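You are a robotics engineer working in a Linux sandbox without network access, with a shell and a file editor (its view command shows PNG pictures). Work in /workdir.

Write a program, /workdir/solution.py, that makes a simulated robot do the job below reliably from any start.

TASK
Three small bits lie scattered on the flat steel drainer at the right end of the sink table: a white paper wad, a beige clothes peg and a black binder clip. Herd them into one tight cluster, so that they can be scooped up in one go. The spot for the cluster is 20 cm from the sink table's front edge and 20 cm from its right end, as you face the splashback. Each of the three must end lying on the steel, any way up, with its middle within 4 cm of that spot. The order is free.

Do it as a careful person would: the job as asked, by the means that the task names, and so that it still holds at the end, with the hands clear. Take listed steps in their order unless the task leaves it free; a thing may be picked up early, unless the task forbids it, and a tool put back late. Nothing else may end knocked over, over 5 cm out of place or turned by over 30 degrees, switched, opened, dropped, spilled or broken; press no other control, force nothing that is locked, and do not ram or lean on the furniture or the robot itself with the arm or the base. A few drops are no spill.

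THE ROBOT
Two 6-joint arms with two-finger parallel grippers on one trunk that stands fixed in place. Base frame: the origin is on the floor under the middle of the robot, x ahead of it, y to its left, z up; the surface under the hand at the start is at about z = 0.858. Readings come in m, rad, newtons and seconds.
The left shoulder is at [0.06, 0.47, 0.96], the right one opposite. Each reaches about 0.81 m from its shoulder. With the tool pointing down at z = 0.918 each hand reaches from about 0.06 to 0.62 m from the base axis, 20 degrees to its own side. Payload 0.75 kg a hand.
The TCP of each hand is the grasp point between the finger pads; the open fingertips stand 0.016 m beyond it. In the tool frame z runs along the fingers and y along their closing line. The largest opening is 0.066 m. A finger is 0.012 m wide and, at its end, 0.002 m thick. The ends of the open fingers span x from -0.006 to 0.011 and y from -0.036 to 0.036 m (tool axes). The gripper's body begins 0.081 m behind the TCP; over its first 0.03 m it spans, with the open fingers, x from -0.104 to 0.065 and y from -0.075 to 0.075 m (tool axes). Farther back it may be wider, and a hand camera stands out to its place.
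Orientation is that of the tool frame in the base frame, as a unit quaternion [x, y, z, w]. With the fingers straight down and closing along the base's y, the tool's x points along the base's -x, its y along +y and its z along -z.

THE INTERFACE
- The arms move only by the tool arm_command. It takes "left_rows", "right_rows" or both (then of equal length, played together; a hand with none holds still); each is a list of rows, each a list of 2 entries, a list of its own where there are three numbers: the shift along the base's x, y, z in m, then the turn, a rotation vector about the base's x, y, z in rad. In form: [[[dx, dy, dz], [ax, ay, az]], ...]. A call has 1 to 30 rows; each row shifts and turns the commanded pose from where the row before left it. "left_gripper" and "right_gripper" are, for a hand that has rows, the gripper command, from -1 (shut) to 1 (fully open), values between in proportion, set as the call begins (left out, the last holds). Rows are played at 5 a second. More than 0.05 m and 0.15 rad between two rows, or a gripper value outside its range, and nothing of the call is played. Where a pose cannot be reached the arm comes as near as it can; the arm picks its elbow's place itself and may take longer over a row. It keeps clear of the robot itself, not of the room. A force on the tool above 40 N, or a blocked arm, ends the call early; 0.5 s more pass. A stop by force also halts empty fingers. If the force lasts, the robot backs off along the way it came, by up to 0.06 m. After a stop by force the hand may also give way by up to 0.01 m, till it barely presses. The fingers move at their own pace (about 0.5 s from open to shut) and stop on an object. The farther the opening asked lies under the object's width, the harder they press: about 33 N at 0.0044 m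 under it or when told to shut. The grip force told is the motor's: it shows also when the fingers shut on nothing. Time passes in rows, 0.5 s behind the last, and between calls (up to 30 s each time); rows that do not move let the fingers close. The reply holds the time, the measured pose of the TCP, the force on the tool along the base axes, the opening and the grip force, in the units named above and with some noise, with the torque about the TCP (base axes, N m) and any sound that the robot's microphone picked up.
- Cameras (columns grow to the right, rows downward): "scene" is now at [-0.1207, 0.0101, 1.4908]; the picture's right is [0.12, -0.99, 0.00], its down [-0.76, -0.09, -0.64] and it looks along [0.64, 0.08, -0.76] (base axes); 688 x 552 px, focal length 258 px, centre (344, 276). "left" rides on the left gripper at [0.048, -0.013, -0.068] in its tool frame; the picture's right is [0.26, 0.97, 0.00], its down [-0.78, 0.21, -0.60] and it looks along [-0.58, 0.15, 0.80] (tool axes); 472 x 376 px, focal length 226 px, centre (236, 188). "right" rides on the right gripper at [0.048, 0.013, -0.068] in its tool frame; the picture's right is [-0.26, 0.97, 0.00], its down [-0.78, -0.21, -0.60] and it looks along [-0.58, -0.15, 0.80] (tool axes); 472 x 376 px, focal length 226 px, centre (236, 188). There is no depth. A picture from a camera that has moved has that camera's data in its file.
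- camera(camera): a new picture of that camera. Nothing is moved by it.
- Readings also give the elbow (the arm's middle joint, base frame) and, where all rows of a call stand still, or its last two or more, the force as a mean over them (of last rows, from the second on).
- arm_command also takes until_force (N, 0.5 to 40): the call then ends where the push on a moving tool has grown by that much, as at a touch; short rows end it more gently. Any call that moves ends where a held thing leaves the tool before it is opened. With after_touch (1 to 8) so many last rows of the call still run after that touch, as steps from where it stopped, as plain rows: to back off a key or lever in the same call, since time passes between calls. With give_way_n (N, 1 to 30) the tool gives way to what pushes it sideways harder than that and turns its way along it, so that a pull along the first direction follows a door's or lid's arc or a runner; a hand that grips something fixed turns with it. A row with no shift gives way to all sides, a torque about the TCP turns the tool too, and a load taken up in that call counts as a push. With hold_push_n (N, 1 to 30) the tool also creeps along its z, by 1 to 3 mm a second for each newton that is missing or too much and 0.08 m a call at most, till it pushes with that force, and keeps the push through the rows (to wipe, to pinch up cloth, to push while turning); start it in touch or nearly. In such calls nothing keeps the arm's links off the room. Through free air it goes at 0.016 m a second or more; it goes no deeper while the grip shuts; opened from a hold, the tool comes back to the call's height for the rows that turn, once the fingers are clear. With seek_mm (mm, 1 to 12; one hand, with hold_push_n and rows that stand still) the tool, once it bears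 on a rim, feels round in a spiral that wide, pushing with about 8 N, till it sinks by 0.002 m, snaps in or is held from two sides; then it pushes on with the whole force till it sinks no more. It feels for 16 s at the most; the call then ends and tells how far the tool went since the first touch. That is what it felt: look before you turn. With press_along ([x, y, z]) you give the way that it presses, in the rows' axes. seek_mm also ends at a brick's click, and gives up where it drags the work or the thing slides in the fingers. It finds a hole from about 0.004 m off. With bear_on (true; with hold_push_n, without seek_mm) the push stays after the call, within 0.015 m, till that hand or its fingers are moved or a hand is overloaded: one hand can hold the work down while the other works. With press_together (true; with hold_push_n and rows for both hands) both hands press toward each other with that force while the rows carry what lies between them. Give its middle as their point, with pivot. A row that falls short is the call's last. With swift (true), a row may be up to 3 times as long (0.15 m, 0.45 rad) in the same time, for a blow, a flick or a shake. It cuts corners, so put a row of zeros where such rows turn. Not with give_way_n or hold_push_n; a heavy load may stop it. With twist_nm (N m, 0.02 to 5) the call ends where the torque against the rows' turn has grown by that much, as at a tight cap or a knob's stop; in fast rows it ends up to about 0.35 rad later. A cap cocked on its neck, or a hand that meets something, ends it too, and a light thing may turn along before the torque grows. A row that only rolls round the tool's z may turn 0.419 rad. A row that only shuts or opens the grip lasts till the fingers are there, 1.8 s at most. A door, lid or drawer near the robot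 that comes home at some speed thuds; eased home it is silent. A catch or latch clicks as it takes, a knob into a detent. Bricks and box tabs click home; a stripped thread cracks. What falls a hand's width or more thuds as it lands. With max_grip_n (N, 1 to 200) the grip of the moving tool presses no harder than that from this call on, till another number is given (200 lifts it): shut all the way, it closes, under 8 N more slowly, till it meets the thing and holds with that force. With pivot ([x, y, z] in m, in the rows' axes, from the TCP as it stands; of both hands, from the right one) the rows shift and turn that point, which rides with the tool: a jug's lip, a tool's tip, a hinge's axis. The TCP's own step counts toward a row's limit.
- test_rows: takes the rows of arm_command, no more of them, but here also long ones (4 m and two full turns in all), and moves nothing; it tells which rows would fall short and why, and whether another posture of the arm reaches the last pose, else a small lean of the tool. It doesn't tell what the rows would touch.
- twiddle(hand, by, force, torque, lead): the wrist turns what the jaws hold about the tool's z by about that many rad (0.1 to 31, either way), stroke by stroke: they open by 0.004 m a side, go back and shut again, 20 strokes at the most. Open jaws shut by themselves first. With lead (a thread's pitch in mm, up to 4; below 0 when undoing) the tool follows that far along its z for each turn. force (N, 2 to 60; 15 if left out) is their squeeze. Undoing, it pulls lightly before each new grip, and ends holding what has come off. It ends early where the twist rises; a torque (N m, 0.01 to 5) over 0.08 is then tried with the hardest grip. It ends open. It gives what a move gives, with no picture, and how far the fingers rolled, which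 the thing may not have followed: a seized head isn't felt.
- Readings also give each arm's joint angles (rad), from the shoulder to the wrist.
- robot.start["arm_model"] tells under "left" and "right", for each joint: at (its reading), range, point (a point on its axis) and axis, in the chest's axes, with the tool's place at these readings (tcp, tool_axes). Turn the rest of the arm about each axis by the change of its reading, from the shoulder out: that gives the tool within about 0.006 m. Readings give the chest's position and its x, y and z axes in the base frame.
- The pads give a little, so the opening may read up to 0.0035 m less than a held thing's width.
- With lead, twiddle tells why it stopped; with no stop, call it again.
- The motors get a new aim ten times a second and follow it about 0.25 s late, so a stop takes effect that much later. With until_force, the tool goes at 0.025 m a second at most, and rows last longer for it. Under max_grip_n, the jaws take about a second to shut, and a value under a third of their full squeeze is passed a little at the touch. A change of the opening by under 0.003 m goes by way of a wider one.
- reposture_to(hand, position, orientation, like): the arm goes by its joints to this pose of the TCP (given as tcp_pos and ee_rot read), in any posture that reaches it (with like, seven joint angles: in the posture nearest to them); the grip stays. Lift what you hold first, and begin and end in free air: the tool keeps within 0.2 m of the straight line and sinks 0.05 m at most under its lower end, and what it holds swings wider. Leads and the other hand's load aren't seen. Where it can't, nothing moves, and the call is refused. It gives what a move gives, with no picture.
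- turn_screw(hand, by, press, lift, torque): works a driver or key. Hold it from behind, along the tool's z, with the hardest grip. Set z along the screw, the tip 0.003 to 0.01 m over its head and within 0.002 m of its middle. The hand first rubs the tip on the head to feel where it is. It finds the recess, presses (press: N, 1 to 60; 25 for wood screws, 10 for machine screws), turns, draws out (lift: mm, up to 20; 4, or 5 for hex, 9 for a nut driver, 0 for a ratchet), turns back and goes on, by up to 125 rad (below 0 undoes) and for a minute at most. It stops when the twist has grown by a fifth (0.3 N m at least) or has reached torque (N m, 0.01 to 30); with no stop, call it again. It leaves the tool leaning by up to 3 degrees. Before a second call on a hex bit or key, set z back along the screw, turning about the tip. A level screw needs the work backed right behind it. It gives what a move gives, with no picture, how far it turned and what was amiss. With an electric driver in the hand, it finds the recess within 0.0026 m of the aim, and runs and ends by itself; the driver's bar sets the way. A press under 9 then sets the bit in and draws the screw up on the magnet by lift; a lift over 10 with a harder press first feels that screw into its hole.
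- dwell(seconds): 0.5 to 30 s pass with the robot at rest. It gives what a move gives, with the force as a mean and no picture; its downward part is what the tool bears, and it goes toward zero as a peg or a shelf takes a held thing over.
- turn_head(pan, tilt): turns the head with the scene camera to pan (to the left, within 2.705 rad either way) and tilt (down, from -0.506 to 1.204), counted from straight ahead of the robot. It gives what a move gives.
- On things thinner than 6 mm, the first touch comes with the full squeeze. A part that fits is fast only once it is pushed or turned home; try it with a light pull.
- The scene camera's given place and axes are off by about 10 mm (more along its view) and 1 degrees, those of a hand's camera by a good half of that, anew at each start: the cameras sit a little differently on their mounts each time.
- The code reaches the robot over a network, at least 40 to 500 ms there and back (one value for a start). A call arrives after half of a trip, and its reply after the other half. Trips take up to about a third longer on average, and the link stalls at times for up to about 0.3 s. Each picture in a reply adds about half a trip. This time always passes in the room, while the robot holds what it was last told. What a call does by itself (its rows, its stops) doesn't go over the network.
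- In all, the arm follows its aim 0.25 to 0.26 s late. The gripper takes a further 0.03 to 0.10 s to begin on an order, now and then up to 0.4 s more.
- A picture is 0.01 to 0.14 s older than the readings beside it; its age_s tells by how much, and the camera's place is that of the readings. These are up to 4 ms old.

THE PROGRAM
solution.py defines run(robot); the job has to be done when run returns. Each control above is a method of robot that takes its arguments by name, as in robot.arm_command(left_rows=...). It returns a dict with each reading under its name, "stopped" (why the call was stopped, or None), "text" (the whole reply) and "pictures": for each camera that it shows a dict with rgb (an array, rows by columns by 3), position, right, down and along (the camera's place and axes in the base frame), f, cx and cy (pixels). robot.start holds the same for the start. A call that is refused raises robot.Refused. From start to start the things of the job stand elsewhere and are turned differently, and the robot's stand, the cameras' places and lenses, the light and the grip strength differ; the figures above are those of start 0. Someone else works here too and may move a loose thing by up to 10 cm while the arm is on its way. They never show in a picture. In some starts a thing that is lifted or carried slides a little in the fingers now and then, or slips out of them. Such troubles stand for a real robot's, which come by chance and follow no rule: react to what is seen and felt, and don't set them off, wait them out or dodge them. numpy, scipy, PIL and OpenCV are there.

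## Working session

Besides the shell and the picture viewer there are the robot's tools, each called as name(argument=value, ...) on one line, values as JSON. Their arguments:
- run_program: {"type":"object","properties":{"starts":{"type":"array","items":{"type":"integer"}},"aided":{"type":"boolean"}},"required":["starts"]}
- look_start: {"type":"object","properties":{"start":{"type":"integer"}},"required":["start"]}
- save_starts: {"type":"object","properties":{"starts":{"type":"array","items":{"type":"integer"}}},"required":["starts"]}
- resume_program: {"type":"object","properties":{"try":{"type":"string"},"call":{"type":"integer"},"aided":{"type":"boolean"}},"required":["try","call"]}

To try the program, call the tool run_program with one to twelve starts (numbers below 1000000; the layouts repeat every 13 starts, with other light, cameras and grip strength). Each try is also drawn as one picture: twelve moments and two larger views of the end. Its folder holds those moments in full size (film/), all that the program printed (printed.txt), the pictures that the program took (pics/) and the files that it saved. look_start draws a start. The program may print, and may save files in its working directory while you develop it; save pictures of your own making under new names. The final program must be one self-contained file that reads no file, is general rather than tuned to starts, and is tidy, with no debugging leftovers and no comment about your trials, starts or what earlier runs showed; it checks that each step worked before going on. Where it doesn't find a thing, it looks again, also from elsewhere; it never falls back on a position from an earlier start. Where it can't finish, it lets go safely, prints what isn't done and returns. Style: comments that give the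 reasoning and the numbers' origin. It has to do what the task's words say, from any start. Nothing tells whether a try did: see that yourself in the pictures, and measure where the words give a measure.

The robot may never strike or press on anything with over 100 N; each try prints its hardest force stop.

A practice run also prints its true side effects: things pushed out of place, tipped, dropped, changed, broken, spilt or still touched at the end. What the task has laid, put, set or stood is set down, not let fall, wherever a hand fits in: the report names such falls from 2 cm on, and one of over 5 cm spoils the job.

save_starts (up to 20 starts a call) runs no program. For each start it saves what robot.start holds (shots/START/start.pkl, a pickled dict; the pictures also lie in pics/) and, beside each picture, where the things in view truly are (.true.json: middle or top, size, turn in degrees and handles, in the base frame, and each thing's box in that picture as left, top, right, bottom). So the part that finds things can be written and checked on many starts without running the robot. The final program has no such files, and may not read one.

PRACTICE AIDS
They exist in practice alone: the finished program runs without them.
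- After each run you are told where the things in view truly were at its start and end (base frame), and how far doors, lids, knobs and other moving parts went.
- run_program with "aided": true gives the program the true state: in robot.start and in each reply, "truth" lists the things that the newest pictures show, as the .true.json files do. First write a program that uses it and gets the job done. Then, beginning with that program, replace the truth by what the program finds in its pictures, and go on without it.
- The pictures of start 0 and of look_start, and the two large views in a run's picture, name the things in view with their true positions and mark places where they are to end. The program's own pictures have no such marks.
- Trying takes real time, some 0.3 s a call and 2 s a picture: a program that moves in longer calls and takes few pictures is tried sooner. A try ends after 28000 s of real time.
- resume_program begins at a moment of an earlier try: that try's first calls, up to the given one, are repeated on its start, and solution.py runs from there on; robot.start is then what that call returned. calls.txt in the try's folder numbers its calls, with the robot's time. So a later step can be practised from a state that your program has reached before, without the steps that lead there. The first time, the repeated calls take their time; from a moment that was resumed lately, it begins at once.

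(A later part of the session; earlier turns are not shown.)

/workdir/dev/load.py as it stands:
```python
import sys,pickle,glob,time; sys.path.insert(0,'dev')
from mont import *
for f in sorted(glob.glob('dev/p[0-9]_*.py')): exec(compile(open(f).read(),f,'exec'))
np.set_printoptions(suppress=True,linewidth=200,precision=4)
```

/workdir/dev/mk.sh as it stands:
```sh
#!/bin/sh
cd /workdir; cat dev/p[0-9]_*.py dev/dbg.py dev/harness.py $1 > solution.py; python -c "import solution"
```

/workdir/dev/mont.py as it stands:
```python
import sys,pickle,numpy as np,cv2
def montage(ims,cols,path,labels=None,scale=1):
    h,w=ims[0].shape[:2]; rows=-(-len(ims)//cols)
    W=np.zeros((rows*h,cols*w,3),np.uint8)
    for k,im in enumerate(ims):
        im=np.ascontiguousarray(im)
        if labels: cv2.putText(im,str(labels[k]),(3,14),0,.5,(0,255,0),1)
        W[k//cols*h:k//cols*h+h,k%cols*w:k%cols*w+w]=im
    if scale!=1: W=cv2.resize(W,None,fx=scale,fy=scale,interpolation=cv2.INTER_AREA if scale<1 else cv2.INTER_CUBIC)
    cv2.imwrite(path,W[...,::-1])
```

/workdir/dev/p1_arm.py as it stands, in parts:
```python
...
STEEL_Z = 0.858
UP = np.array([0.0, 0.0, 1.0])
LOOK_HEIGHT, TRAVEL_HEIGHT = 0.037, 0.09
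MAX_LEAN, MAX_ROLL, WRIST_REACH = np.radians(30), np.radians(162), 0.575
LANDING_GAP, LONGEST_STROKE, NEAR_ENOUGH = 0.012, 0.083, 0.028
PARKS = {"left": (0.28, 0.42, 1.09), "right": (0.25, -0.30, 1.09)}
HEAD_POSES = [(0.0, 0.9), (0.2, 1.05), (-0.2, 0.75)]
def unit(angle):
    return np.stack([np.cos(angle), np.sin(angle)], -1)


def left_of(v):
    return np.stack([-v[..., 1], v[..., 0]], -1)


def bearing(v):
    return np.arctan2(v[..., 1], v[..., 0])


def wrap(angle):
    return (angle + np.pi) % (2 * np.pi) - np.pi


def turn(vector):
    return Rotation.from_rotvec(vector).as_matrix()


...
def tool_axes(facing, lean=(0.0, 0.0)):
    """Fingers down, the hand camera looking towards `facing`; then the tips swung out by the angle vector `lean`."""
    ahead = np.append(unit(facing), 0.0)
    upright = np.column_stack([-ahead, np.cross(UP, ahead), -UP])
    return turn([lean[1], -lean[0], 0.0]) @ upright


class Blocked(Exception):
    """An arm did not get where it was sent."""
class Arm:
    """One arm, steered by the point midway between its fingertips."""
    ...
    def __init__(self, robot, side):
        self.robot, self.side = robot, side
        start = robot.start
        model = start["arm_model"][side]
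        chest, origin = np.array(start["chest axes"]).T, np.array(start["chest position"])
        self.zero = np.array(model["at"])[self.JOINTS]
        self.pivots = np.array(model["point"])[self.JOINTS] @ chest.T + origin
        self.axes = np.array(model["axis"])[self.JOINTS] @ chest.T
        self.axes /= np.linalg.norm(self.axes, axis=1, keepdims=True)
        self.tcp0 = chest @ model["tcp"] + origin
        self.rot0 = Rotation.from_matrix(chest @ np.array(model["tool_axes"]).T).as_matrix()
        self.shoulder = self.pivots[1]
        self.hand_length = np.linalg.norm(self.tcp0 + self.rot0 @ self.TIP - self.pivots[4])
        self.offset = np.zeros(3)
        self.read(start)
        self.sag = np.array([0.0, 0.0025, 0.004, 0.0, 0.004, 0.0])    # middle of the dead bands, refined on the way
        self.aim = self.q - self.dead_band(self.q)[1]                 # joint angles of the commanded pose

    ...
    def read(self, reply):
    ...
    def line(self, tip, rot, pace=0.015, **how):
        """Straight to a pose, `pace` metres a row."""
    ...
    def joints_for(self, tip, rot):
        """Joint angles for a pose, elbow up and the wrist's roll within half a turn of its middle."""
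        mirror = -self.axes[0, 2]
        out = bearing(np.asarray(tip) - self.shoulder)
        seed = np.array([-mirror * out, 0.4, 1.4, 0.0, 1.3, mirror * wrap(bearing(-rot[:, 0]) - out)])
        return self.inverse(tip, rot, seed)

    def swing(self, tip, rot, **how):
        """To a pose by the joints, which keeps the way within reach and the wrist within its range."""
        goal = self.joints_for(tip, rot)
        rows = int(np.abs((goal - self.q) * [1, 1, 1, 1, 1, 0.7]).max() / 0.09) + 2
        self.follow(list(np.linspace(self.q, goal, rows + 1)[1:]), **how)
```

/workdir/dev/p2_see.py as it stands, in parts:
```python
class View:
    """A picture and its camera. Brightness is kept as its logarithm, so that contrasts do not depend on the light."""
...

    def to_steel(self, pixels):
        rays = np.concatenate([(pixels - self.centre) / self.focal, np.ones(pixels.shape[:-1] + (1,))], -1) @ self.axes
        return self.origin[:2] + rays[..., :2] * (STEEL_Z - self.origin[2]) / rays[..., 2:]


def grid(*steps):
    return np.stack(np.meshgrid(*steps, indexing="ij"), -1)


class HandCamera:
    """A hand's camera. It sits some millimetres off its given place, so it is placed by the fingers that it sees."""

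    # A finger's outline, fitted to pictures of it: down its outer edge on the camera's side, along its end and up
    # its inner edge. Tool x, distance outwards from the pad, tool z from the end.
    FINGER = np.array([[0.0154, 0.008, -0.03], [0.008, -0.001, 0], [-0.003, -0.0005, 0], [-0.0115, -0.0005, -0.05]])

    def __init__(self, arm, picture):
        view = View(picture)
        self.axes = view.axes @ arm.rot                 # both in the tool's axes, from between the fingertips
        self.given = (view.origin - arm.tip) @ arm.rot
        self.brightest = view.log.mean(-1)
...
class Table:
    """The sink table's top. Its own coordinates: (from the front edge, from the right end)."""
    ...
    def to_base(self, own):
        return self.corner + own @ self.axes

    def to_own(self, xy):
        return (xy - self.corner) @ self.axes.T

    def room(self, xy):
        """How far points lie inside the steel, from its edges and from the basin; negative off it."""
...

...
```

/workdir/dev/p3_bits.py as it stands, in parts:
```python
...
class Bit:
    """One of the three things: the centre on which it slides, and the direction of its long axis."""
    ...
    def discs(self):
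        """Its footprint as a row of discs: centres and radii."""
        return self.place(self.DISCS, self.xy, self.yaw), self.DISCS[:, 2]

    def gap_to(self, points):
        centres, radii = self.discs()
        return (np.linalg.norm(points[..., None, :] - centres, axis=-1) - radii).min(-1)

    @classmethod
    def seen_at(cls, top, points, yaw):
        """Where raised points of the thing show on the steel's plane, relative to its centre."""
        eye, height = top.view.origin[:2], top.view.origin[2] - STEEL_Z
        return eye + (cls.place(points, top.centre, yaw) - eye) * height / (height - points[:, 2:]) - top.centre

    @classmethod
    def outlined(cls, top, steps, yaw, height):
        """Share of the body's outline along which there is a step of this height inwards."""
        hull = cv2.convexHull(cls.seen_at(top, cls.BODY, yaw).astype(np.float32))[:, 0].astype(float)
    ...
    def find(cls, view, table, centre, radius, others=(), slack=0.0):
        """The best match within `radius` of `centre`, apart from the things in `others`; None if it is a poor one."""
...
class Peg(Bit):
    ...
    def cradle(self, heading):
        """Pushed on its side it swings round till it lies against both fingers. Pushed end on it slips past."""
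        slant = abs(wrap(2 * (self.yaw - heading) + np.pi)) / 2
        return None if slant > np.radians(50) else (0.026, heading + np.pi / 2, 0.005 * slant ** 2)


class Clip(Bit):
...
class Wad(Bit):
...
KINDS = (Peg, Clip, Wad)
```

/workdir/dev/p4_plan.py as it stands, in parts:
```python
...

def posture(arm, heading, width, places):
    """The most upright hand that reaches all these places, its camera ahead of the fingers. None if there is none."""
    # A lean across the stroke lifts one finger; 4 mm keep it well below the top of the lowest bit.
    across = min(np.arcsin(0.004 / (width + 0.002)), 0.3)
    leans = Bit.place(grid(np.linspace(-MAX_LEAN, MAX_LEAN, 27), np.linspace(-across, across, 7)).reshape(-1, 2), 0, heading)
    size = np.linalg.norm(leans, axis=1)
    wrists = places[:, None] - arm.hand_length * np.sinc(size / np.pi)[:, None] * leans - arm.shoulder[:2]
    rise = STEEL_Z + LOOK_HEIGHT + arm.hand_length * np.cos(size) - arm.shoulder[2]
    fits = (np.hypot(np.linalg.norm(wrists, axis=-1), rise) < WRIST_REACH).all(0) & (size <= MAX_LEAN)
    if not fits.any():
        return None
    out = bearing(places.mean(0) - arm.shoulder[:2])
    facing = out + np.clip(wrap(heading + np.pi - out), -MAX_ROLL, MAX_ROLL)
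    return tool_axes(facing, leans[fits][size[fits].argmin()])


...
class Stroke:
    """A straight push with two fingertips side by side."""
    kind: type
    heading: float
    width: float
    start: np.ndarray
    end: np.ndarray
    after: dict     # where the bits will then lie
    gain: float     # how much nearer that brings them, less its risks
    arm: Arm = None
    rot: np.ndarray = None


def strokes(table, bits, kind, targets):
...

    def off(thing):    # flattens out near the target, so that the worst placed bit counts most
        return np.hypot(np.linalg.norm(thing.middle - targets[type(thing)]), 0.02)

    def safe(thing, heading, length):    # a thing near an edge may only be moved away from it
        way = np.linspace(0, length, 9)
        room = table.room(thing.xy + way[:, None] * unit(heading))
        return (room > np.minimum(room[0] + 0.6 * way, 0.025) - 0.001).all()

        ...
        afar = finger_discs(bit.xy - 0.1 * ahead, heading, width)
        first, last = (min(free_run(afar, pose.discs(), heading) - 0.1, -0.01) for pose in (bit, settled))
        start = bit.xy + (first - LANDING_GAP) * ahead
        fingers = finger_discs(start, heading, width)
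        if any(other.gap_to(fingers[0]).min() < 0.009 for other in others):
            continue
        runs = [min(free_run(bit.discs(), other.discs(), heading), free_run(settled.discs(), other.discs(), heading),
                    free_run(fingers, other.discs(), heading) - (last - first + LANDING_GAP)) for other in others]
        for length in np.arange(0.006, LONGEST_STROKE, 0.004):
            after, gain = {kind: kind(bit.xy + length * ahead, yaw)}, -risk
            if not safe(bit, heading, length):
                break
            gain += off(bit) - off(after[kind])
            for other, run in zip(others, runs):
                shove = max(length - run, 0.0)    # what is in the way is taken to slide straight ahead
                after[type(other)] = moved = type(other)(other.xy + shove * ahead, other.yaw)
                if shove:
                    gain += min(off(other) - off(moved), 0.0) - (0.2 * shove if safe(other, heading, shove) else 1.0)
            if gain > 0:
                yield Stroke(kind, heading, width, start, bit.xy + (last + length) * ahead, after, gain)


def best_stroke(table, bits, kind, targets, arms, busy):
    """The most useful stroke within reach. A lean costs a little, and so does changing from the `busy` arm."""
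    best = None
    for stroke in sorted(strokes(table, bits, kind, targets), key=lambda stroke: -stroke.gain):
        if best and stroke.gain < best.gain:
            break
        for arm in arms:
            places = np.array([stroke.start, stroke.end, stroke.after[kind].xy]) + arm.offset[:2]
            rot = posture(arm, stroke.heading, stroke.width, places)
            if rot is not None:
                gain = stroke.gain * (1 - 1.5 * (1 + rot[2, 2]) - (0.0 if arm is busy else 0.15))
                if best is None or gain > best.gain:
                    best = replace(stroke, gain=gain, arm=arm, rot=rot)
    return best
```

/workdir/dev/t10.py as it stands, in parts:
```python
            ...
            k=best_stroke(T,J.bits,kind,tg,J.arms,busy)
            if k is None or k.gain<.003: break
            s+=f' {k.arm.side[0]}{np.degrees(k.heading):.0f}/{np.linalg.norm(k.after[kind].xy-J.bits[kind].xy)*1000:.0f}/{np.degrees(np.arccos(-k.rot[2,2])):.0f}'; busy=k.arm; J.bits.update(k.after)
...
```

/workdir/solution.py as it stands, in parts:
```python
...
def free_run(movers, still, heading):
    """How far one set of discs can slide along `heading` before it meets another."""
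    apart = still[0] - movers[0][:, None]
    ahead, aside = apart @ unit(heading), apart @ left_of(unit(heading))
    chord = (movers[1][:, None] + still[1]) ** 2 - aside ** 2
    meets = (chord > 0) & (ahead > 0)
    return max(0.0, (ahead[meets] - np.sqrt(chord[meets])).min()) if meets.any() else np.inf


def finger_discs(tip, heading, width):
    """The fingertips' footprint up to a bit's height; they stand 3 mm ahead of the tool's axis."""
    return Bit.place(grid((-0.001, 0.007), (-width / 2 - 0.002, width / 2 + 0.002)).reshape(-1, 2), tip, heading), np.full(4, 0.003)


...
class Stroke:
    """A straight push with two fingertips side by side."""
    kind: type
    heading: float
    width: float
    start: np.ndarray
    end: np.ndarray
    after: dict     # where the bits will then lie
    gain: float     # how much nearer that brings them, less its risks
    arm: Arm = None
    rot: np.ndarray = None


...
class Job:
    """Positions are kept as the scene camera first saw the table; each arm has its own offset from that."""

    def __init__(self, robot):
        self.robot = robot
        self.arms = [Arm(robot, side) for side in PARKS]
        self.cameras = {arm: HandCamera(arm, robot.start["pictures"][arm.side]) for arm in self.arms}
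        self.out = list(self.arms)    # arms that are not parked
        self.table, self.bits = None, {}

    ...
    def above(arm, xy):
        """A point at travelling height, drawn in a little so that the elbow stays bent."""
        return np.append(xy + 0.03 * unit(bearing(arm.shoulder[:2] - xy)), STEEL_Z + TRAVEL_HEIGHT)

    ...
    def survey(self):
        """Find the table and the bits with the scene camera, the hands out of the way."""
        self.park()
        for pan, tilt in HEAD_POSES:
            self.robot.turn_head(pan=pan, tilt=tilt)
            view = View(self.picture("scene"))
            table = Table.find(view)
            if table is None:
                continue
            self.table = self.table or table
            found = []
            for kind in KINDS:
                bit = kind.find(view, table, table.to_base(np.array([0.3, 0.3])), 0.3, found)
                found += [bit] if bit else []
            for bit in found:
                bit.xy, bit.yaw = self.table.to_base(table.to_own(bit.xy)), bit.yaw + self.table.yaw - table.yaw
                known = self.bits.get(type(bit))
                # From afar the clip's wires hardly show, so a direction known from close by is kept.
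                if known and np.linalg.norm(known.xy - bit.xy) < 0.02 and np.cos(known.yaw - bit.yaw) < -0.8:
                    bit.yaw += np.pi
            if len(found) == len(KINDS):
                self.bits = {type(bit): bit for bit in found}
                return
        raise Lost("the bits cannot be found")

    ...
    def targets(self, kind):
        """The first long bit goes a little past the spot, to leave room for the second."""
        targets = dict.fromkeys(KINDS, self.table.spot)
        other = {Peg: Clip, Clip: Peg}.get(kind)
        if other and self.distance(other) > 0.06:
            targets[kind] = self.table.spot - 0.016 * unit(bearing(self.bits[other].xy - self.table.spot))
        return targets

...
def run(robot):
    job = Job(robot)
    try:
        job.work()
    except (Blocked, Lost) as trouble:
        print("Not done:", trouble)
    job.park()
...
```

View /workdir/pics/v.png

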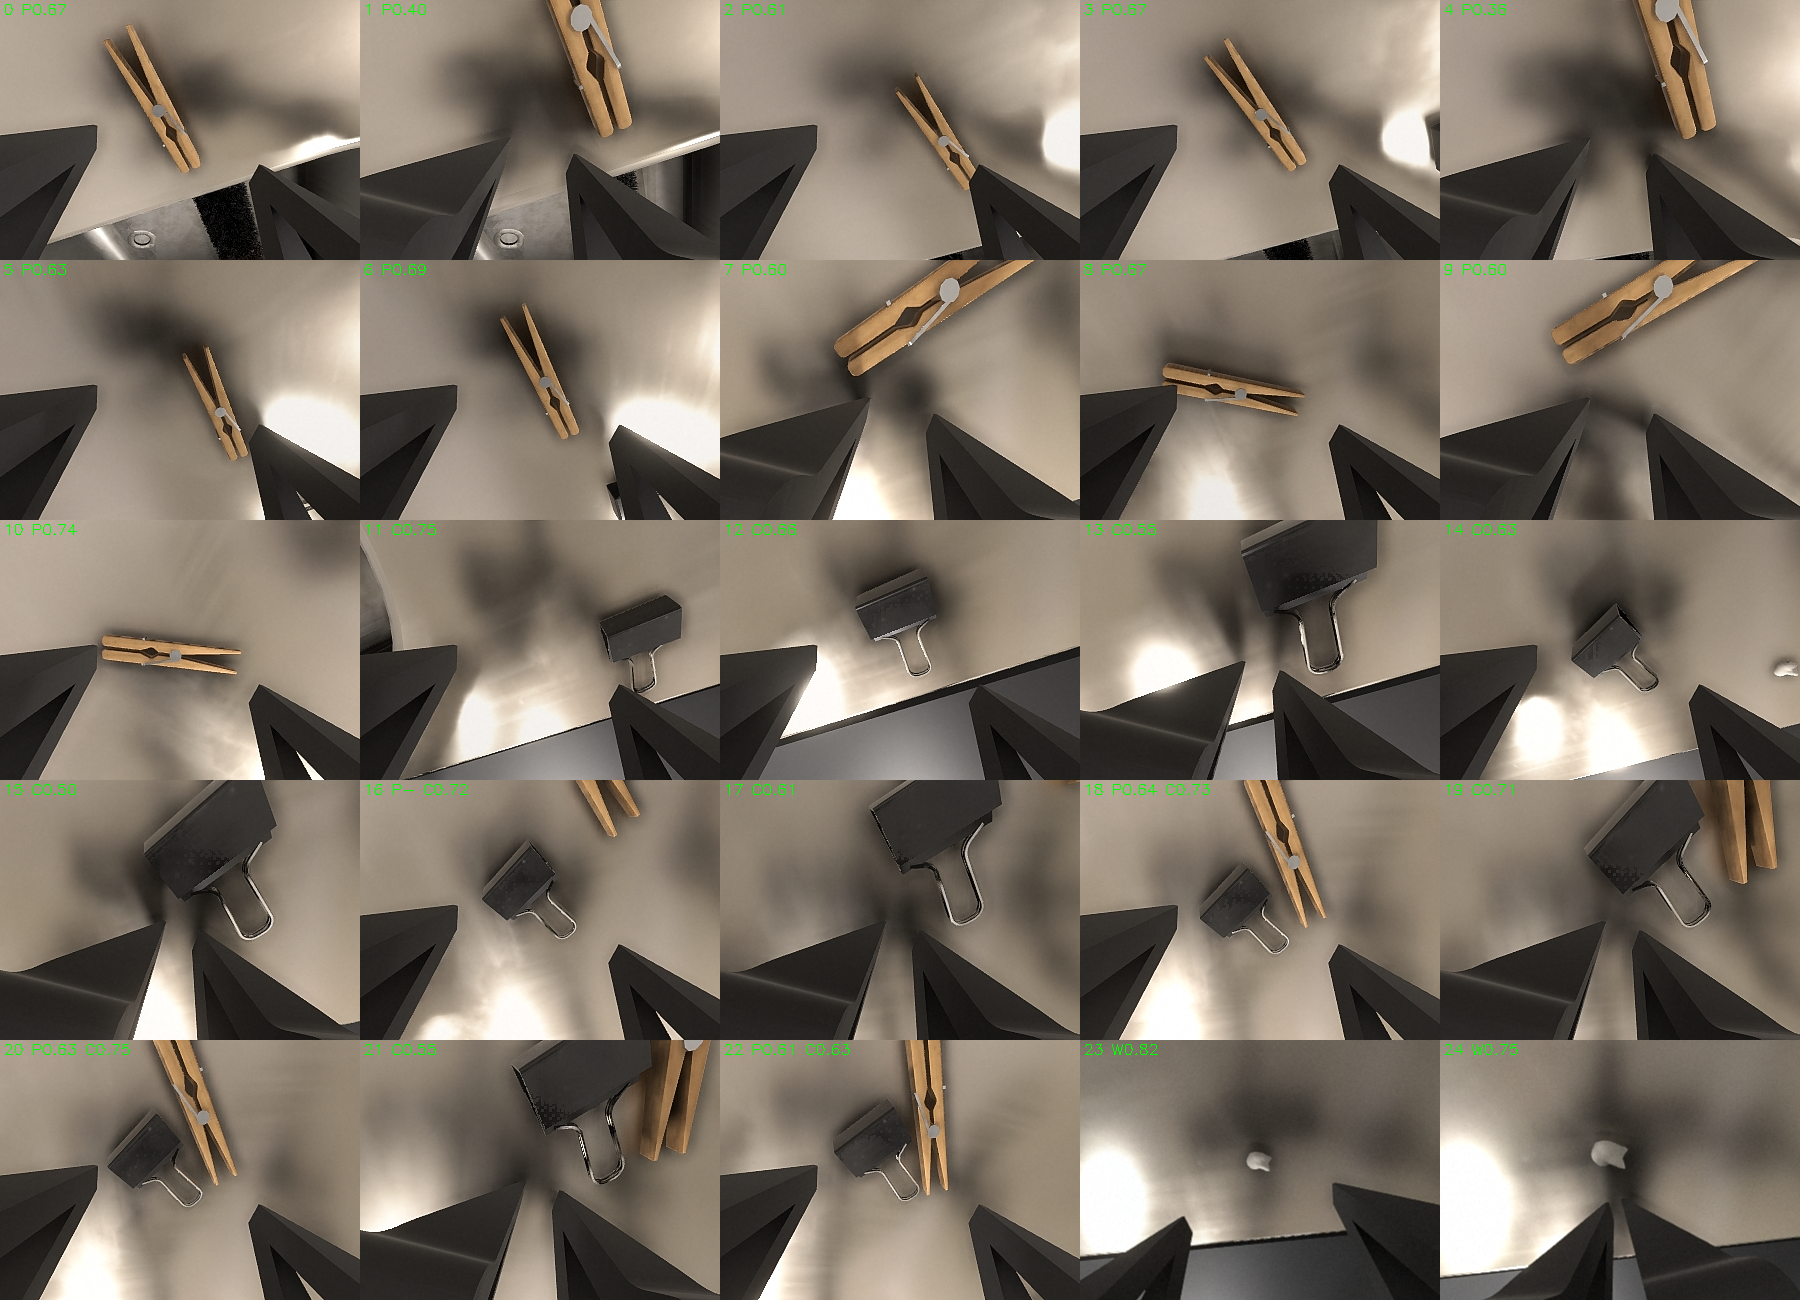

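```bash
cd /workdir; python - <<'E'
s=open('dev/p3_bits.py').read()
s=s.replace("np.radians(50) else (0.026, heading + np.pi / 2, 0.005 * slant ** 2)","np.radians(38) else (0.030, heading + np.pi / 2, 0.003 * slant ** 2)")
open('dev/p3_bits.py','w').write(s)
s=open('dev/p4_plan.py').read()
s=s.replace('''    def off(thing):    # flattens out near the target, so that the worst placed bit counts most
        return np.hypot(np.linalg.norm(thing.middle - targets[type(thing)]), 0.02)
''','''    def off(thing):    # flattens out within 3 cm of the target, so that the worst placed bit counts most
        far = np.linalg.norm(thing.middle - targets[type(thing)])
        return 0.1 * far + 0.9 * (far - 0.02 if far > 0.03 else 0.01 * (far / 0.03) ** 3)
''')
s=s.replace("room[0] + 0.6 * way","room[0] + 0.55 * way").replace("(0.2 * shove if","(0.12 * shove if")
open('dev/p4_plan.py','w').write(s)
E
cat > dev/p5_job.py <<'E'


class Job:
    """Positions are kept as the scene camera first saw the table; each arm has its own offset from that."""

    def __init__(self, robot):
        self.robot = robot
        self.arms = [Arm(robot, side) for side in PARKS]
        self.cameras = {arm: HandCamera(arm, robot.start["pictures"][arm.side]) for arm in self.arms}
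        self.out = list(self.arms)    # arms that are not parked
        self.table = None
        self.bits = {}                # where each kind of bit is believed to lie
        self.surveyed = set()         # kinds that the last survey showed
        self.decoys = []              # glints and stains that the scene camera took for a bit

    def picture(self, camera):
        return self.robot.camera(camera=camera)["pictures"][camera]

    def distance(self, kind):
        return np.linalg.norm(self.bits[kind].middle - self.table.spot)

    @staticmethod
    def above(arm, xy):
        """A point at travelling height, drawn in a little so that the elbow stays bent."""
        return np.append(xy + 0.035 * unit(bearing(arm.shoulder[:2] - xy)), STEEL_Z + TRAVEL_HEIGHT)

    def rise(self, arm):
        if arm.tip[2] < STEEL_Z + LOOK_HEIGHT - 0.01:
            arm.line([*arm.tip[:2], STEEL_Z + LOOK_HEIGHT], arm.rot, free=False)
        if arm.tip[2] < STEEL_Z + TRAVEL_HEIGHT - 0.01:
            arm.line(self.above(arm, arm.tip[:2]), arm.rot)

    def park(self, but=None):
        for arm in [arm for arm in self.out if arm is not but]:
            self.rise(arm)
            arm.swing(PARKS[arm.side], tool_axes(0.0), width=Arm.OPEN)
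            self.out.remove(arm)

    def hover(self, arm, xy, rot, width, height=LOOK_HEIGHT):
        """Bring the fingertips over a place; a long way or a big turn is made at travelling height."""
        self.park(but=arm)
        self.out = [arm]
        goal = np.append(xy + arm.offset, STEEL_Z + height)
        if abs(arm.joints_for(goal, rot) - arm.q).max() > 0.5 or arm.tip[2] > STEEL_Z + 2 * TRAVEL_HEIGHT:
            self.rise(arm)
            arm.swing(self.above(arm, goal[:2]), rot)
        arm.line(goal, rot, width=width)

    def survey(self):
        """Find the table and the bits with the scene camera, the hands out of the way."""
        self.park()
        found = {}
        for pan, tilt in HEAD_POSES:
            self.robot.turn_head(pan=pan, tilt=tilt)
            view = View(self.picture("scene"))
            table = Table.find(view)
            if table is None:
                continue
            self.table = self.table or table
            view.move(table, self.table)
            for kind in [kind for kind in KINDS if kind not in found]:
                others = [*found.values(), *(decoy for decoy in self.decoys if type(decoy) is kind)]
                bit, known = kind.find(view, self.table, self.table.to_base(np.array([0.3, 0.3])), 0.3, others), self.bits.get(kind)
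                if bit:
                    # From afar the clip's wires hardly show, so a direction known from close by is kept.
                    if known and np.linalg.norm(known.xy - bit.xy) < 0.02 and np.cos(known.yaw - bit.yaw) < -0.8:
                        bit.yaw += np.pi
                    found[kind] = bit
            if len(found) == len(KINDS):
                break
        self.bits.update(found)
        self.surveyed = set(found)

    def hand_view(self, arm):
        view = self.cameras[arm].view(self.picture(arm.side), arm.width)
        view.origin[:2] -= arm.offset
        return view

    def look(self, arm, rot, kind, centre, radius):
        """Look down at a bit from between the open fingers; returns it and its neighbours, or nothing.

        Glare or a neighbour may hide it, so the second look is from another side."""
        bit = self.bits[kind]
        roll = -1.3 * np.sign(wrap(bearing(-rot[:, 0]) - bearing(bit.xy - arm.shoulder[:2])))
        for rot in (rot, rot @ turn([0, 0, -roll])):
            self.hover(arm, bit.middle - 0.008 * unit(bearing(rot[:, 0])), rot, Arm.OPEN)
            view, seen, others = self.hand_view(arm), {}, []
            for other in [other for other in KINDS if other in self.bits]:
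                known, found = self.bits[other], None
                if other is kind:
                    found = other.find(view, self.table, centre, radius, others, slack=0.02)
                elif np.linalg.norm(known.xy - bit.xy) < 0.06:
                    found = other.find(view, self.table, known.xy, 0.025, others)
                others.append(found or known)
                if found:
                    seen[other] = found
            if kind in seen:
                return seen
        return {}

    def meet(self, arm, rot, kind):
        """First close look at a bit after a survey. What the two cameras disagree by is the arm's offset.

        That holds only if nobody has moved the bit meanwhile, so a large disagreement is checked by another survey."""
        before = dict(self.bits)
        seen = self.look(arm, rot, kind, before[kind].xy, 0.045)
        misses = [bit.xy - before[other].xy for other, bit in seen.items() if other in self.surveyed]
        if not seen or any(np.linalg.norm(miss) > 0.012 for miss in misses):
            self.survey()
            if any(np.linalg.norm(self.bits[other].xy - before[other].xy) > 0.006 for other in {kind, *seen}):
                return False
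            if not seen:
                self.decoys.append(self.bits.pop(kind))
                return False
        miss = np.median(misses, axis=0) if misses else np.zeros(2)
        for each in self.arms:    # most of the offset is the scene camera's, and so the same for both arms
            each.offset += miss
        self.bits.update({other: other(bit.xy - miss, bit.yaw) for other, bit in seen.items()})
        return True

    def search(self, kind):
        """Look with the hands for a bit that the scene camera does not show: where it last lay, then all over."""
        def reaching(xy):
            options = [(arm, posture(arm, bearing(arm.shoulder[:2] - xy), Arm.OPEN, (xy + arm.offset)[None], TRAVEL_HEIGHT))
                       for arm in sorted(self.arms, key=lambda arm: np.linalg.norm(arm.shoulder[:2] - xy))]
            return [(arm, rot) for arm, rot in options if rot is not None][:1]

        def confirmed():
            return any(self.meet(arm, rot, kind) for arm, rot in reaching(self.bits[kind].xy))

        if kind in self.bits and confirmed():
            return
        for place in self.table.to_base(grid((0.05, 0.17, 0.29), (0.08, 0.2, 0.32, 0.44)).reshape(-1, 2)):
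            for arm, rot in reaching(place):
                self.bits.pop(kind, None)
                self.hover(arm, place, rot, Arm.OPEN, TRAVEL_HEIGHT)
                bit = kind.find(self.hand_view(arm), self.table, place, 0.12, self.bits.values())
                if bit:
                    self.bits[kind] = bit
                    if confirmed():
                        return
        self.bits.pop(kind, None)

    def touch(self, arm, xy, rot):
        """Feel for the steel, and return the height that the fingertips read on it; it varies with the posture."""
        xy = xy + arm.offset
        corner = 0.008 * np.hypot(rot[2, 0], rot[2, 1])    # a leaning finger lands on its corner
        arm.line([*xy, STEEL_Z + 0.018], rot, pace=0.008)
        for depth in (0.006, 0.011):
            arm.line([*xy, STEEL_Z - depth + corner], rot, pace=0.004, free=False)
            height = arm.tip[2] - corner - STEEL_Z
            if height > 0.008:
                raise Blocked("the fingers landed on something")
            if height > 0.003 - depth:
                return arm.tip[2]
        raise Blocked("the fingers found no steel to land on")

    def push(self, stroke):
        arm, rot, kind, ahead = stroke.arm, stroke.rot, stroke.kind, unit(stroke.heading)
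        self.hover(arm, stroke.feel, rot, stroke.width)
        on_steel = stroke.feel is stroke.start
        level = self.touch(arm, stroke.feel, rot) + (0.0015 if on_steel else 0.0035)

        def slide(xy, **how):
            arm.line([*(xy + arm.offset), level], rot, pace=0.005, **how)

        if not on_steel:
            arm.line([*arm.tip[:2], STEEL_Z + LOOK_HEIGHT], rot, free=False)
            self.hover(arm, stroke.start, rot, stroke.width)
            slide(stroke.start)
        slide(stroke.start)
        bit = self.bits[kind]
        others = [other for other in self.bits.values() if other is not bit]
        close = kind.find(self.hand_view(arm), self.table, bit.xy, 0.008, others, slack=0.02)
        miss = close.xy - bit.xy if close and np.linalg.norm(close.xy - bit.xy) < 0.01 else np.zeros(2)
        first, end = stroke.start + miss + 0.3 * LANDING_GAP * ahead, stroke.end + miss
        for xy in np.linspace(first, end, int(np.linalg.norm(end - first) / 0.03) + 2):
            slide(xy)
        slide(end - 0.007 * ahead, free=False)
        arm.line([*arm.tip[:2], STEEL_Z + LOOK_HEIGHT], rot, free=False)

    def targets(self, kind):
        """The first long bit goes a little past the spot, to leave room for the second."""
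        targets = dict.fromkeys(KINDS, self.table.spot)
        other = {Peg: Clip, Clip: Peg}.get(kind)
        if other in self.bits and self.distance(other) > 0.06:
            targets[kind] = self.table.spot - 0.014 * unit(bearing(self.bits[other].xy - self.table.spot))
        return targets

    def herd(self, kind):
        """Push one bit stroke by stroke, looking after each. False if no stroke was worth starting."""
        targets, busy = self.targets(kind), None
        for step in range(12):
            stroke = best_stroke(self.table, self.bits, kind, targets, self.arms, busy)
            if stroke is None or stroke.gain < (0.0005 if self.distance(kind) > NEAR_ENOUGH else 0.003):
                return step > 0
            if stroke.arm is not busy:
                if busy:
                    self.survey()
                if not self.meet(stroke.arm, stroke.rot, kind):
                    break
                busy = stroke.arm
                continue
            before = self.bits[kind].xy
            self.push(stroke)
            self.bits.update(stroke.after)
            # The bit may have slipped off anywhere along the stroke; if so, it gets a second look from right above.
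            centre, radius = (before + self.bits[kind].xy) / 2, np.linalg.norm(self.bits[kind].xy - before) / 2 + 0.025
            for _ in range(2):
                expected = self.bits[kind]
                seen = self.look(busy, stroke.rot, kind, centre, radius)
                if not seen:
                    return True
                self.bits.update(seen)
                centre, radius = seen[kind].xy, 0.025
                if np.linalg.norm(centre - expected.xy) < 0.02:
                    break
        return True

    def take_stock(self):
        self.survey()
        if self.table:
            for kind in KINDS:
                if kind not in self.surveyed:
                    self.search(kind)

    def work(self):
        """Take stock and herd a stray bit, till none is left. The wad comes last: it fits into any gap."""
        for _ in range(12):
            try:
                self.take_stock()
                strays = [kind for kind in self.bits if self.distance(kind) > NEAR_ENOUGH]
                if not any(self.herd(kind) for kind in sorted(strays, key=lambda kind: (kind is Wad, self.distance(kind)))):
                    return
            except Blocked as trouble:
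                print("Starting afresh:", trouble)
        self.take_stock()


def run(robot):
    job = Job(robot)
    try:
        job.work()
        job.park()
    except (Blocked, robot.Refused) as trouble:
        print("Not done:", trouble)
    for kind in KINDS:
        if kind not in job.bits:
            print(f"Not done: the {kind.name} cannot be found.")
        elif job.distance(kind) > 0.04:
            print(f"Not done: the {kind.name} lies {job.distance(kind) * 100:.1f} cm from the spot.")
E
python - <<'E'
s=open('/workdir/dev/p1_arm.py').read()
s=s.replace("self.offset = np.zeros(3)","self.offset = np.zeros(2)")
open('/workdir/dev/p1_arm.py','w').write(s)
s=open('/workdir/dev/p2_see.py').read()
s=s.replace('''    def to_steel(self''','''    def move(self, table, onto):
        """Shift and turn the camera so that the table, as fitted to this picture, comes to lie on an earlier fit."""
        self.origin[:2] = onto.to_base(table.to_own(self.origin[:2]))
        self.axes = self.axes @ turn((onto.yaw - table.yaw) * UP).T

    def to_steel(self''')
open('/workdir/dev/p2_see.py','w').write(s)
s=open('/workdir/dev/p4_plan.py').read()
s=s.replace("def posture(arm, heading, width, places):","def posture(arm, heading, width, places, height=LOOK_HEIGHT):").replace("rise = STEEL_Z + LOOK_HEIGHT +","rise = STEEL_Z + height +")
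s=s.replace('''    arm: Arm = None
''','''    feel: np.ndarray = None    # where the fingers feel for the steel's height
    arm: Arm = None
''')
s=s.replace('''        for arm in arms:
            places = np.array([stroke.start, stroke.end, stroke.after[kind].xy]) + arm.offset[:2]
''','''        stroke.feel = footing(table, bits, stroke)
        for arm in arms:
            places = np.array([stroke.feel, stroke.start, stroke.end, bits[kind].middle, stroke.after[kind].middle]) + arm.offset
''')
s=s.replace('''def best_stroke(''','''def footing(table, bits, stroke):
    """The stroke's start if that is well on the steel, or else the nearest clear place that is."""
    margin = stroke.width / 2 + 0.015
    if table.room(stroke.start) > margin:
        return stroke.start
    places = stroke.start + 0.01 * grid(*[np.arange(-15, 16)] * 2).reshape(-1, 2)
    clear = np.min([table.room(places), *(bit.gap_to(places) for bit in bits.values())], axis=0) > margin
    return places[np.where(clear, np.linalg.norm(places - stroke.start, axis=1), np.inf).argmin()]


def best_stroke(''')
open('/workdir/dev/p4_plan.py','w').write(s)
s=open('/workdir/dev/t10.py').read()
s=s.replace("k.gain<.003","k.gain<(.0005 if J.distance(kind)>NEAR_ENOUGH else .003)")
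open('/workdir/dev/t10.py','w').write(s)
E
python dev/t10.py | tr -d '\n' | sed 's/s\([0-9]* goal\)/s\n\1/g'; dev/mk.sh
```

```text
0 goal [ 0.4  -0.02] room 0.123 0.039:   Peg l255/82/10 l270/18/15   Clip l305/82/0 l305/82/0 l305/82/0 l330/26/7   Wad r10/82/0 r15/46/2 [14, 25, 18] 0.9s
1 goal [ 0.4  -0.02] room 0.086 0.121:   Clip l305/82/0 l300/50/12   Peg l210/82/29 l225/82/8 l245/14/10   Wad r10/82/0 r0/50/0 [13, 14, 14] 0.8s
2 goal [ 0.45 -0.02] room 0.095 0.028:   Peg l245/82/29 l260/42/29   Clip l320/82/0 l320/82/2 l295/62/17 l5/14/20   Wad r10/82/0 r0/50/7 [24, 12, 14] 1.1s
3 goal [ 0.4  -0.02] room 0.065 0.065:   Peg l220/82/0 l255/82/3 l290/38/14 l325/18/17 r0/18/0 r145/14/0   Clip l310/82/0 l310/82/2 l285/18/7   Wad r10/82/0 r0/54/0 [25, 17, 11] 1.0s
4 goal [ 0.4  -0.02] room 0.052 0.076:   Clip l295/82/0 l300/70/12   Peg l225/82/0 l260/78/0 l295/26/7 l330/18/10   Wad r10/82/0 r10/54/2 [6, 20, 9] 0.9s
5 goal [ 0.4  -0.02] room 0.102 0.056:   Peg l230/82/10 l240/58/20   Clip l325/82/0 l330/82/5 l295/6/7   Wad r10/82/0 r350/58/0 [20, 22, 19] 1.0s
6 goal [ 0.4  -0.02] room 0.033 0.131:   Clip l315/82/7 l310/30/14   Peg l235/82/0 l260/82/7 l260/10/8   Wad r10/82/0 r10/54/2 [20, 12, 9] 0.7s
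7 goal [ 0.4  -0.07] room 0.036 0.018:   Peg l260/82/0 l295/82/7 l330/82/24   Clip l310/82/0 l310/82/0 l310/82/17   Wad r10/82/0 r0/46/0 [18, 20, 18] 0.9s
8 goal [ 0.4  -0.02] room 0.111 0.044:   Peg r325/82/2 r355/30/2   Clip l315/82/0 l315/82/0 l300/62/7   Wad r10/82/0 r5/54/2 [16, 23, 9] 0.9s
9 goal [0.45 0.03] room 0.135 0.124:   Clip l300/82/7   Peg l180/74/20 l325/42/7 l290/34/14 l260/22/20 l115/6/28   Peg   Peg   Peg   Peg [39, 20, 145] 0.8s
10 goal [ 0.4  -0.02] room 0.031 0.055:   Clip l290/82/0 l290/82/7 l285/30/14   Peg l250/82/2 l255/82/8 l250/10/9   Wad r10/82/0 r5/50/0 [14, 15, 13] 0.9s
11 goal [ 0.4  -0.07] room 0.063 0.085:   Clip r320/82/0 r320/46/0   Peg l250/82/10 l260/58/22   Wad r10/82/0 r15/46/0 [16, 15, 18] 0.8s
12 goal [ 0.45 -0.02] room 0.035 0.022:   Peg l260/82/3 l260/82/18 l280/26/22   Clip l290/82/0 l290/82/10 l295/22/15   Wad r10/82/0 r10/58/11 [14, 18, 6] 0.9s
```

```bash
cd /workdir; python - <<'E'
s=open('dev/p4_plan.py').read()
s=s.replace('''        return 0.1 * far + 0.9 * (far - 0.02 if far > 0.03 else 0.01 * (far / 0.03) ** 3)
''','''        return 0.1 * far + 0.9 * (far - 0.02 if far > 0.03 else 0.01 * (far / 0.03) ** 3) + thing.detour(targets[type(thing)])
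''')
s=s.replace("for length in np.arange(0.006, LONGEST_STROKE, 0.004):","for length in np.arange(0.006 + last - first, LONGEST_STROKE, 0.004):    # it also moves while it settles")
open('dev/p4_plan.py','w').write(s)
s=open('dev/p3_bits.py').read()
s=s.replace('''    @classmethod
    def seen_at(''','''    def detour(self, target):
        """How much longer than the straight line its way to the target is."""
        return 0.0

    @classmethod
    def seen_at(''')
s=s.replace('''0.003 * slant ** 2)
''','''0.003 * slant ** 2)

    def detour(self, target):
        """A target that lies off its end takes a curve, since each stroke turns the peg only so far."""
        along, across = np.abs((target - self.xy) @ np.array([unit(self.yaw), left_of(unit(self.yaw))]).T)
        return 0.6 * max(0.0, along - 0.6 * across - 0.01)
''')
open('dev/p3_bits.py','w').write(s)
E
cat > dev/t11.py <<'E'
exec(open('dev/load.py').read())
from multiprocessing import Pool
class Rb: pass
S=pickle.load(open(f'shots/0/start.pkl','rb')); rb=Rb(); rb.start=S
def one(seed,verbose=False):
    rng=np.random.default_rng(seed); g=np.array([(.4,-.02),(.45,-.02),(.4,-.07),(.45,.03)][seed%4]); T=Table(g-.2,0.)
    while True:
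        B={Peg:Peg(g+rng.uniform([-.1,.04],[.14,.19]),rng.uniform(0,3.14)),Clip:Clip(g+rng.uniform([-.19,0],[0,.28]),rng.uniform(0,6.28)),Wad:Wad(g+[-.143,-.022],0.)}
        if all(T.room(b.xy)>.012 for b in B.values()) and B[Peg].gap_to(B[Clip].discs()[0]).min()>.03 and B[Wad].gap_to(B[Clip].discs()[0]).min()>.02 and B[Peg].xy[0]<.56: break
    J=Job(rb); J.table=T; J.bits=dict(B); s=f'{seed} {g} peg {B[Peg].xy.round(3)} {np.degrees(B[Peg].yaw):.0f} clip {B[Clip].xy.round(3)} {np.degrees(B[Clip].yaw):.0f}:'; n=[0]; log=[]
    J.take_stock=J.survey=lambda:None; J.meet=lambda *a:True
    def push(k): n[0]+=1; log.append(f' {k.kind.__name__[0]}{k.arm.side[0]}{np.degrees(k.heading):.0f}/{np.linalg.norm(k.after[k.kind].xy-J.bits[k.kind].xy)*1000:.0f}')
    J.push=push
    J.look=lambda arm,rot,kind,c,r:{kind:kind(J.bits[kind].xy+rng.normal(0,.003,2),J.bits[kind].yaw+rng.normal(0,.08))}
    J.work(); d=[round(J.distance(k)*1000) for k in KINDS]
    return max(d),n[0],s+''.join(log)+f' {d}'
if __name__=='__main__':
    with Pool(8) as p: R=p.map(one,range(int(sys.argv[1])))
    print('maxd',np.percentile([r[0] for r in R],[50,90,100]),'strokes',np.percentile([r[1] for r in R],[50,90,100]))
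    for r in sorted(R,key=lambda r:-r[0]-r[1])[:8]: print(r[2][:500])
E
nproc; time OMP_NUM_THREADS=1 python dev/t11.py 200
```

```text
2
maxd [ 22.  121.3 186. ] strokes [ 7.  9. 12.]
82 [ 0.4  -0.07] peg [0.539 0.098] 39 clip [0.396 0.044] 338: Cl255/82 Cl280/38 Pl275/43 Pl275/7 Wr10/82 Wr15/46 [186, 16, 23]
118 [ 0.4  -0.07] peg [0.523 0.111] 50 clip [0.251 0.079] 13: Cl305/82 Cl310/82 Cl310/42 Pl285/44 Pl260/26 Wr10/82 Wr30/54 Wr300/22 [174, 14, 4]
60 [ 0.4  -0.02] peg [0.532 0.169] 71 clip [0.271 0.17 ] 7: Cl295/82 Cl295/82 Cl300/62 Pl305/20 Pl275/67 Pl260/22 Wr10/82 Wr25/58 Wr310/18 [170, 14, 8]
134 [ 0.4  -0.07] peg [0.532 0.046] 98 clip [0.358 0.015] 287: Cr290/82 Wr10/82 Wr5/50 [176, 13, 15]
110 [ 0.4  -0.07] peg [0.523 0.047] 128 clip [ 0.305 -0.003] 315: Cr320/82 Cr290/18 Wr10/82 Wr10/42 [170, 19, 19]
98 [ 0.4  -0.07] peg [0.526 0.098] 13 clip [ 0.265 -0.046] 126: Cr340/82 Cr340/62 Pl265/72 Wr10/82 Wr5/50 [157, 16, 13]
137 [ 0.45 -0.02] peg [0.556 0.061] 77 clip [0.379 0.111] 171: Pl0/10 Pl355/7 Cl300/82 Cl295/70 Wr10/82 Wr10/58 [154, 23, 12]
66 [ 0.4  -0.07] peg [0.522 0.074] 13 clip [0.329 0.062] 305: Cl290/82 Cl295/54 Pl260/50 Wr10/82 Wr5/42 [149, 15, 21]
real	2m33.658s
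user	4m57.864s
sys	0m0.551s
```

```bash
cd /workdir; cat > dev/p4_plan.py <<'E'


def free_run(movers, still, heading):
    """How far one set of discs can slide along `heading` before it meets another."""
    apart = still[0] - movers[0][:, None]
    ahead, aside = apart @ unit(heading), apart @ left_of(unit(heading))
    chord = (movers[1][:, None] + still[1]) ** 2 - aside ** 2
    meets = (chord > 0) & (ahead > 0)
    return max(0.0, (ahead[meets] - np.sqrt(chord[meets])).min()) if meets.any() else np.inf


def finger_discs(tip, heading, width):
    """The fingertips' footprint up to a bit's height; they stand 3 mm ahead of the tool's axis."""
    corners = grid((-0.001, 0.007), (-width / 2 - 0.002, width / 2 + 0.002)).reshape(-1, 2)
    return Bit.place(corners, tip, heading), np.full(4, 0.003)


def posture(arm, heading, width, places, height=LOOK_HEIGHT):
    """The easiest way to hold the hand over all these places, its camera ahead of the fingers.

    Returns the strain, from 0 for an upright hand and a well bent elbow to about 1, and the tool's axes."""
    # A lean across the stroke lifts one finger; 4.5 mm keep it well below the top of the lowest bit.
    across = min(np.arcsin(0.0045 / (width + 0.002)), 0.3)
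    leans = Bit.place(grid(np.linspace(-MAX_LEAN, MAX_LEAN, 31), np.linspace(-across, across, 7)).reshape(-1, 2), 0, heading)
    size = np.linalg.norm(leans, axis=1)
    wrists = (places + arm.offset)[:, None] - arm.hand_length * np.sinc(size / np.pi)[:, None] * leans - arm.shoulder[:2]
    rise = STEEL_Z + height + arm.hand_length * np.cos(size) - arm.shoulder[2]
    stretch = (np.hypot(np.linalg.norm(wrists, axis=-1), rise).max(0) - EASY_REACH) / (FULL_REACH - EASY_REACH)
    strain = np.where((stretch < 1) & (size <= MAX_LEAN), 0.35 * (size / MAX_LEAN) ** 2 + 0.55 * np.maximum(stretch, 0) ** 2, np.inf)
    out = bearing(places.mean(0) - arm.shoulder[:2])
    facing = out + np.clip(wrap(heading + np.pi - out), -MAX_ROLL, MAX_ROLL)
    return strain.min(), tool_axes(facing, leans[strain.argmin()])


@dataclass
class Stroke:
    """A straight push with two fingertips side by side."""
    kind: type
    heading: float
    width: float
    start: np.ndarray
    end: np.ndarray
    after: dict                # where the bits will then lie
    gain: float                # how much nearer that brings them, less its risks
    feel: np.ndarray = None    # where the fingers feel for the steel's height
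    arm: Arm = None
    rot: np.ndarray = None


class Planner:
    """Chooses the next stroke on one bit."""

    def __init__(self, table, arms, bits, kind, targets):
        self.table, self.arms, self.bits, self.kind, self.targets = table, arms, bits, kind, targets

    def to_go(self, bit):
        """A bit's way to its target. It flattens out within 3 cm, so that the worst placed bit counts most."""
        target = self.targets[type(bit)]
        far = np.linalg.norm(bit.middle - target)
        # Beyond 0.6 m from both shoulders few directions can be pushed in, so it is drawn in from there first.
        remote = max(0.0, min(np.linalg.norm(bit.xy - arm.shoulder[:2]) for arm in self.arms) - 0.6)
        return 0.1 * far + 0.9 * (far - 0.02 if far > 0.03 else 0.01 * (far / 0.03) ** 3) + bit.detour(target) + 2 * remote

    def safe(self, bit, heading, length):
        """A bit within 25 mm of an edge may only be moved away from it, at about 35 degrees or more."""
        way = np.linspace(0, length, 9)
        room = self.table.room(bit.xy + way[:, None] * unit(heading))
        return (room > np.minimum(room[0] + 0.55 * way, 0.025) - 0.001).all()

    def strokes(self, heading):
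        """The safe strokes in one direction, whichever arm may make them."""
        kind, bit = self.kind, self.bits[self.kind]
        others = [other for other in self.bits.values() if other is not bit]
        cradle = bit.cradle(heading)
        if cradle is None:
            return
        width, yaw, risk = cradle
        ahead, settled = unit(heading), kind(bit.xy, yaw)
        afar = finger_discs(bit.xy - 0.1 * ahead, heading, width)
        first, last = (min(free_run(afar, pose.discs(), heading) - 0.1, -0.01) for pose in (bit, settled))
        start = bit.xy + (first - LANDING_GAP) * ahead
        fingers = finger_discs(start, heading, width)
        if any(other.gap_to(fingers[0]).min() < 0.009 for other in others):
            return
        runs = [min(free_run(bit.discs(), other.discs(), heading), free_run(settled.discs(), other.discs(), heading),
                    free_run(fingers, other.discs(), heading) - (last - first + LANDING_GAP)) for other in others]
        now = {type(thing): self.to_go(thing) for thing in self.bits.values()}
        for length in np.arange(0.006 + last - first, LONGEST_STROKE, 0.004):    # it also moves while it settles
            if not self.safe(bit, heading, length):
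                return
            after = {kind: kind(bit.xy + length * ahead, yaw)}
            gain = now[kind] - self.to_go(after[kind]) - risk
            for other, run in zip(others, runs):
                shove = length - run    # what is in the way is taken to slide straight ahead
                if shove > 0:
                    after[type(other)] = moved = type(other)(other.xy + shove * ahead, other.yaw)
                    gain += min(now[type(other)] - self.to_go(moved), 0.0)
                    gain -= 0.12 * shove if self.safe(other, heading, shove) else np.inf
            if gain > 0:
                yield Stroke(kind, heading, width, start, bit.xy + (last + length) * ahead, after, gain)

    def footing(self, stroke):
        """The stroke's start if that is well on the steel, or else the nearest clear place that is."""
        margin = stroke.width / 2 + 0.015
        if self.table.room(stroke.start) > margin:
            return stroke.start
        places = stroke.start + 0.01 * grid(*[np.arange(-15, 16)] * 2).reshape(-1, 2)
        clear = np.min([self.table.room(places), *(bit.gap_to(places) for bit in self.bits.values())], axis=0) > margin
        return places[np.where(clear, np.linalg.norm(places - stroke.start, axis=1), np.inf).argmin()]

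    def best(self, busy):
        """The most useful stroke within reach, or None. Strain costs, and so does changing from the `busy` arm."""
        best = None
        strokes = [stroke for heading in np.radians(np.arange(0, 360, 5)) for stroke in self.strokes(heading)]
        for stroke in sorted(strokes, key=lambda stroke: -stroke.gain):
            if best and stroke.gain < best.gain:
                break
            feel = self.footing(stroke)
            places = np.array([feel, stroke.start, stroke.end, self.bits[self.kind].middle, stroke.after[self.kind].middle])
            for arm in self.arms:
                strain, rot = posture(arm, stroke.heading, stroke.width, places)
                gain = stroke.gain * (1 - strain) * (1.0 if arm is busy else 0.85)
                if gain > (best.gain if best else 0.0):
                    best = replace(stroke, gain=gain, feel=feel, arm=arm, rot=rot)
        return best
E
python - <<'E'
s=open('/workdir/dev/p1_arm.py').read()
s=s.replace("MAX_LEAN, MAX_ROLL, WRIST_REACH = np.radians(30), np.radians(162), 0.575","MAX_LEAN, MAX_ROLL, EASY_REACH, FULL_REACH = np.radians(35), np.radians(162), 0.565, 0.595")
open('/workdir/dev/p1_arm.py','w').write(s)
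s=open('/workdir/dev/p5_job.py').read()
s=s.replace("best_stroke(self.table, self.bits, kind, targets, self.arms, busy)","Planner(self.table, self.arms, self.bits, kind, targets).best(busy)")
a=s.index("            options = [(arm, posture"); b=s.index("        def confirmed")
s=s[:a]+'''            arm = min(self.arms, key=lambda arm: np.linalg.norm(arm.shoulder[:2] - xy))
            strain, rot = posture(arm, bearing(arm.shoulder[:2] - xy), Arm.OPEN, xy[None], TRAVEL_HEIGHT)
            return [(arm, rot)] if strain < 1 else []

'''+s[b:]
open('/workdir/dev/p5_job.py','w').write(s)
E
time OMP_NUM_THREADS=1 python dev/t11.py 140
```

```text
maxd [ 22.   26.1 223. ] strokes [ 8. 10. 12.]
82 [ 0.4  -0.07] peg [0.539 0.098] 39 clip [0.396 0.044] 338: Cl255/82 Cr280/42 Pl100/17 Pl265/13 Pl85/10 Wr10/82 Wr15/50 [223, 17, 17]
98 [ 0.4  -0.07] peg [0.526 0.098] 13 clip [ 0.265 -0.046] 126: Cr340/82 Cr340/62 Pl265/12 Pl85/11 Pl85/7 Pl260/8 Pl85/8 Wr10/82 Wr5/46 [216, 15, 16]
67 [0.45 0.03] peg [0.449 0.089] 92 clip [0.316 0.197] 155: Pl325/26 Pl285/32 Cl310/82 Cl310/82 Cl280/58 Cl350/14 Pl125/21 Wl10/82 Wl355/38 Wl45/22 [37, 12, 9]
132 [ 0.4  -0.02] peg [0.35  0.168] 107 clip [0.249 0.192] 73: Pl235/66 Pl270/79 Pl305/80 Pl340/43 Cl305/82 Cl305/82 Cl295/82 Cl345/14 Pr145/12 Pr120/12 Wr10/82 Wr5/54 [14, 28, 14]
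80 [ 0.4  -0.02] peg [0.477 0.023] 7 clip [0.323 0.144] 81: Pr240/69 Pr210/43 Pr60/31 Pr215/17 Pr55/13 Cl290/82 Cl305/82 Cl230/26 Wr10/82 Wr15/42 [29, 28, 23]
103 [0.45 0.03] peg [0.419 0.169] 126 clip [0.343 0.165] 266: Pl250/83 Pl280/63 Pl315/33 Pl320/9 Cl310/82 Cl310/66 Wl10/82 Wl15/50 [31, 13, 10]
51 [0.45 0.03] peg [0.387 0.182] 73 clip [0.448 0.089] 148: Cl275/70 Pl305/82 Pl265/53 Pl280/10 Wl10/82 Wl355/46 Wl45/22 [31, 13, 3]
9 [ 0.45 -0.02] peg [0.556 0.158] 5 clip [0.343 0.116] 23: Cl300/82 Cl295/82 Cl300/18 Pl255/81 Pl90/31 Pl240/83 Pl205/41 Pl210/10 Wr10/82 Wr10/50 [26, 22, 14]
real	1m37.878s
user	3m10.402s
sys	0m0.487s
```

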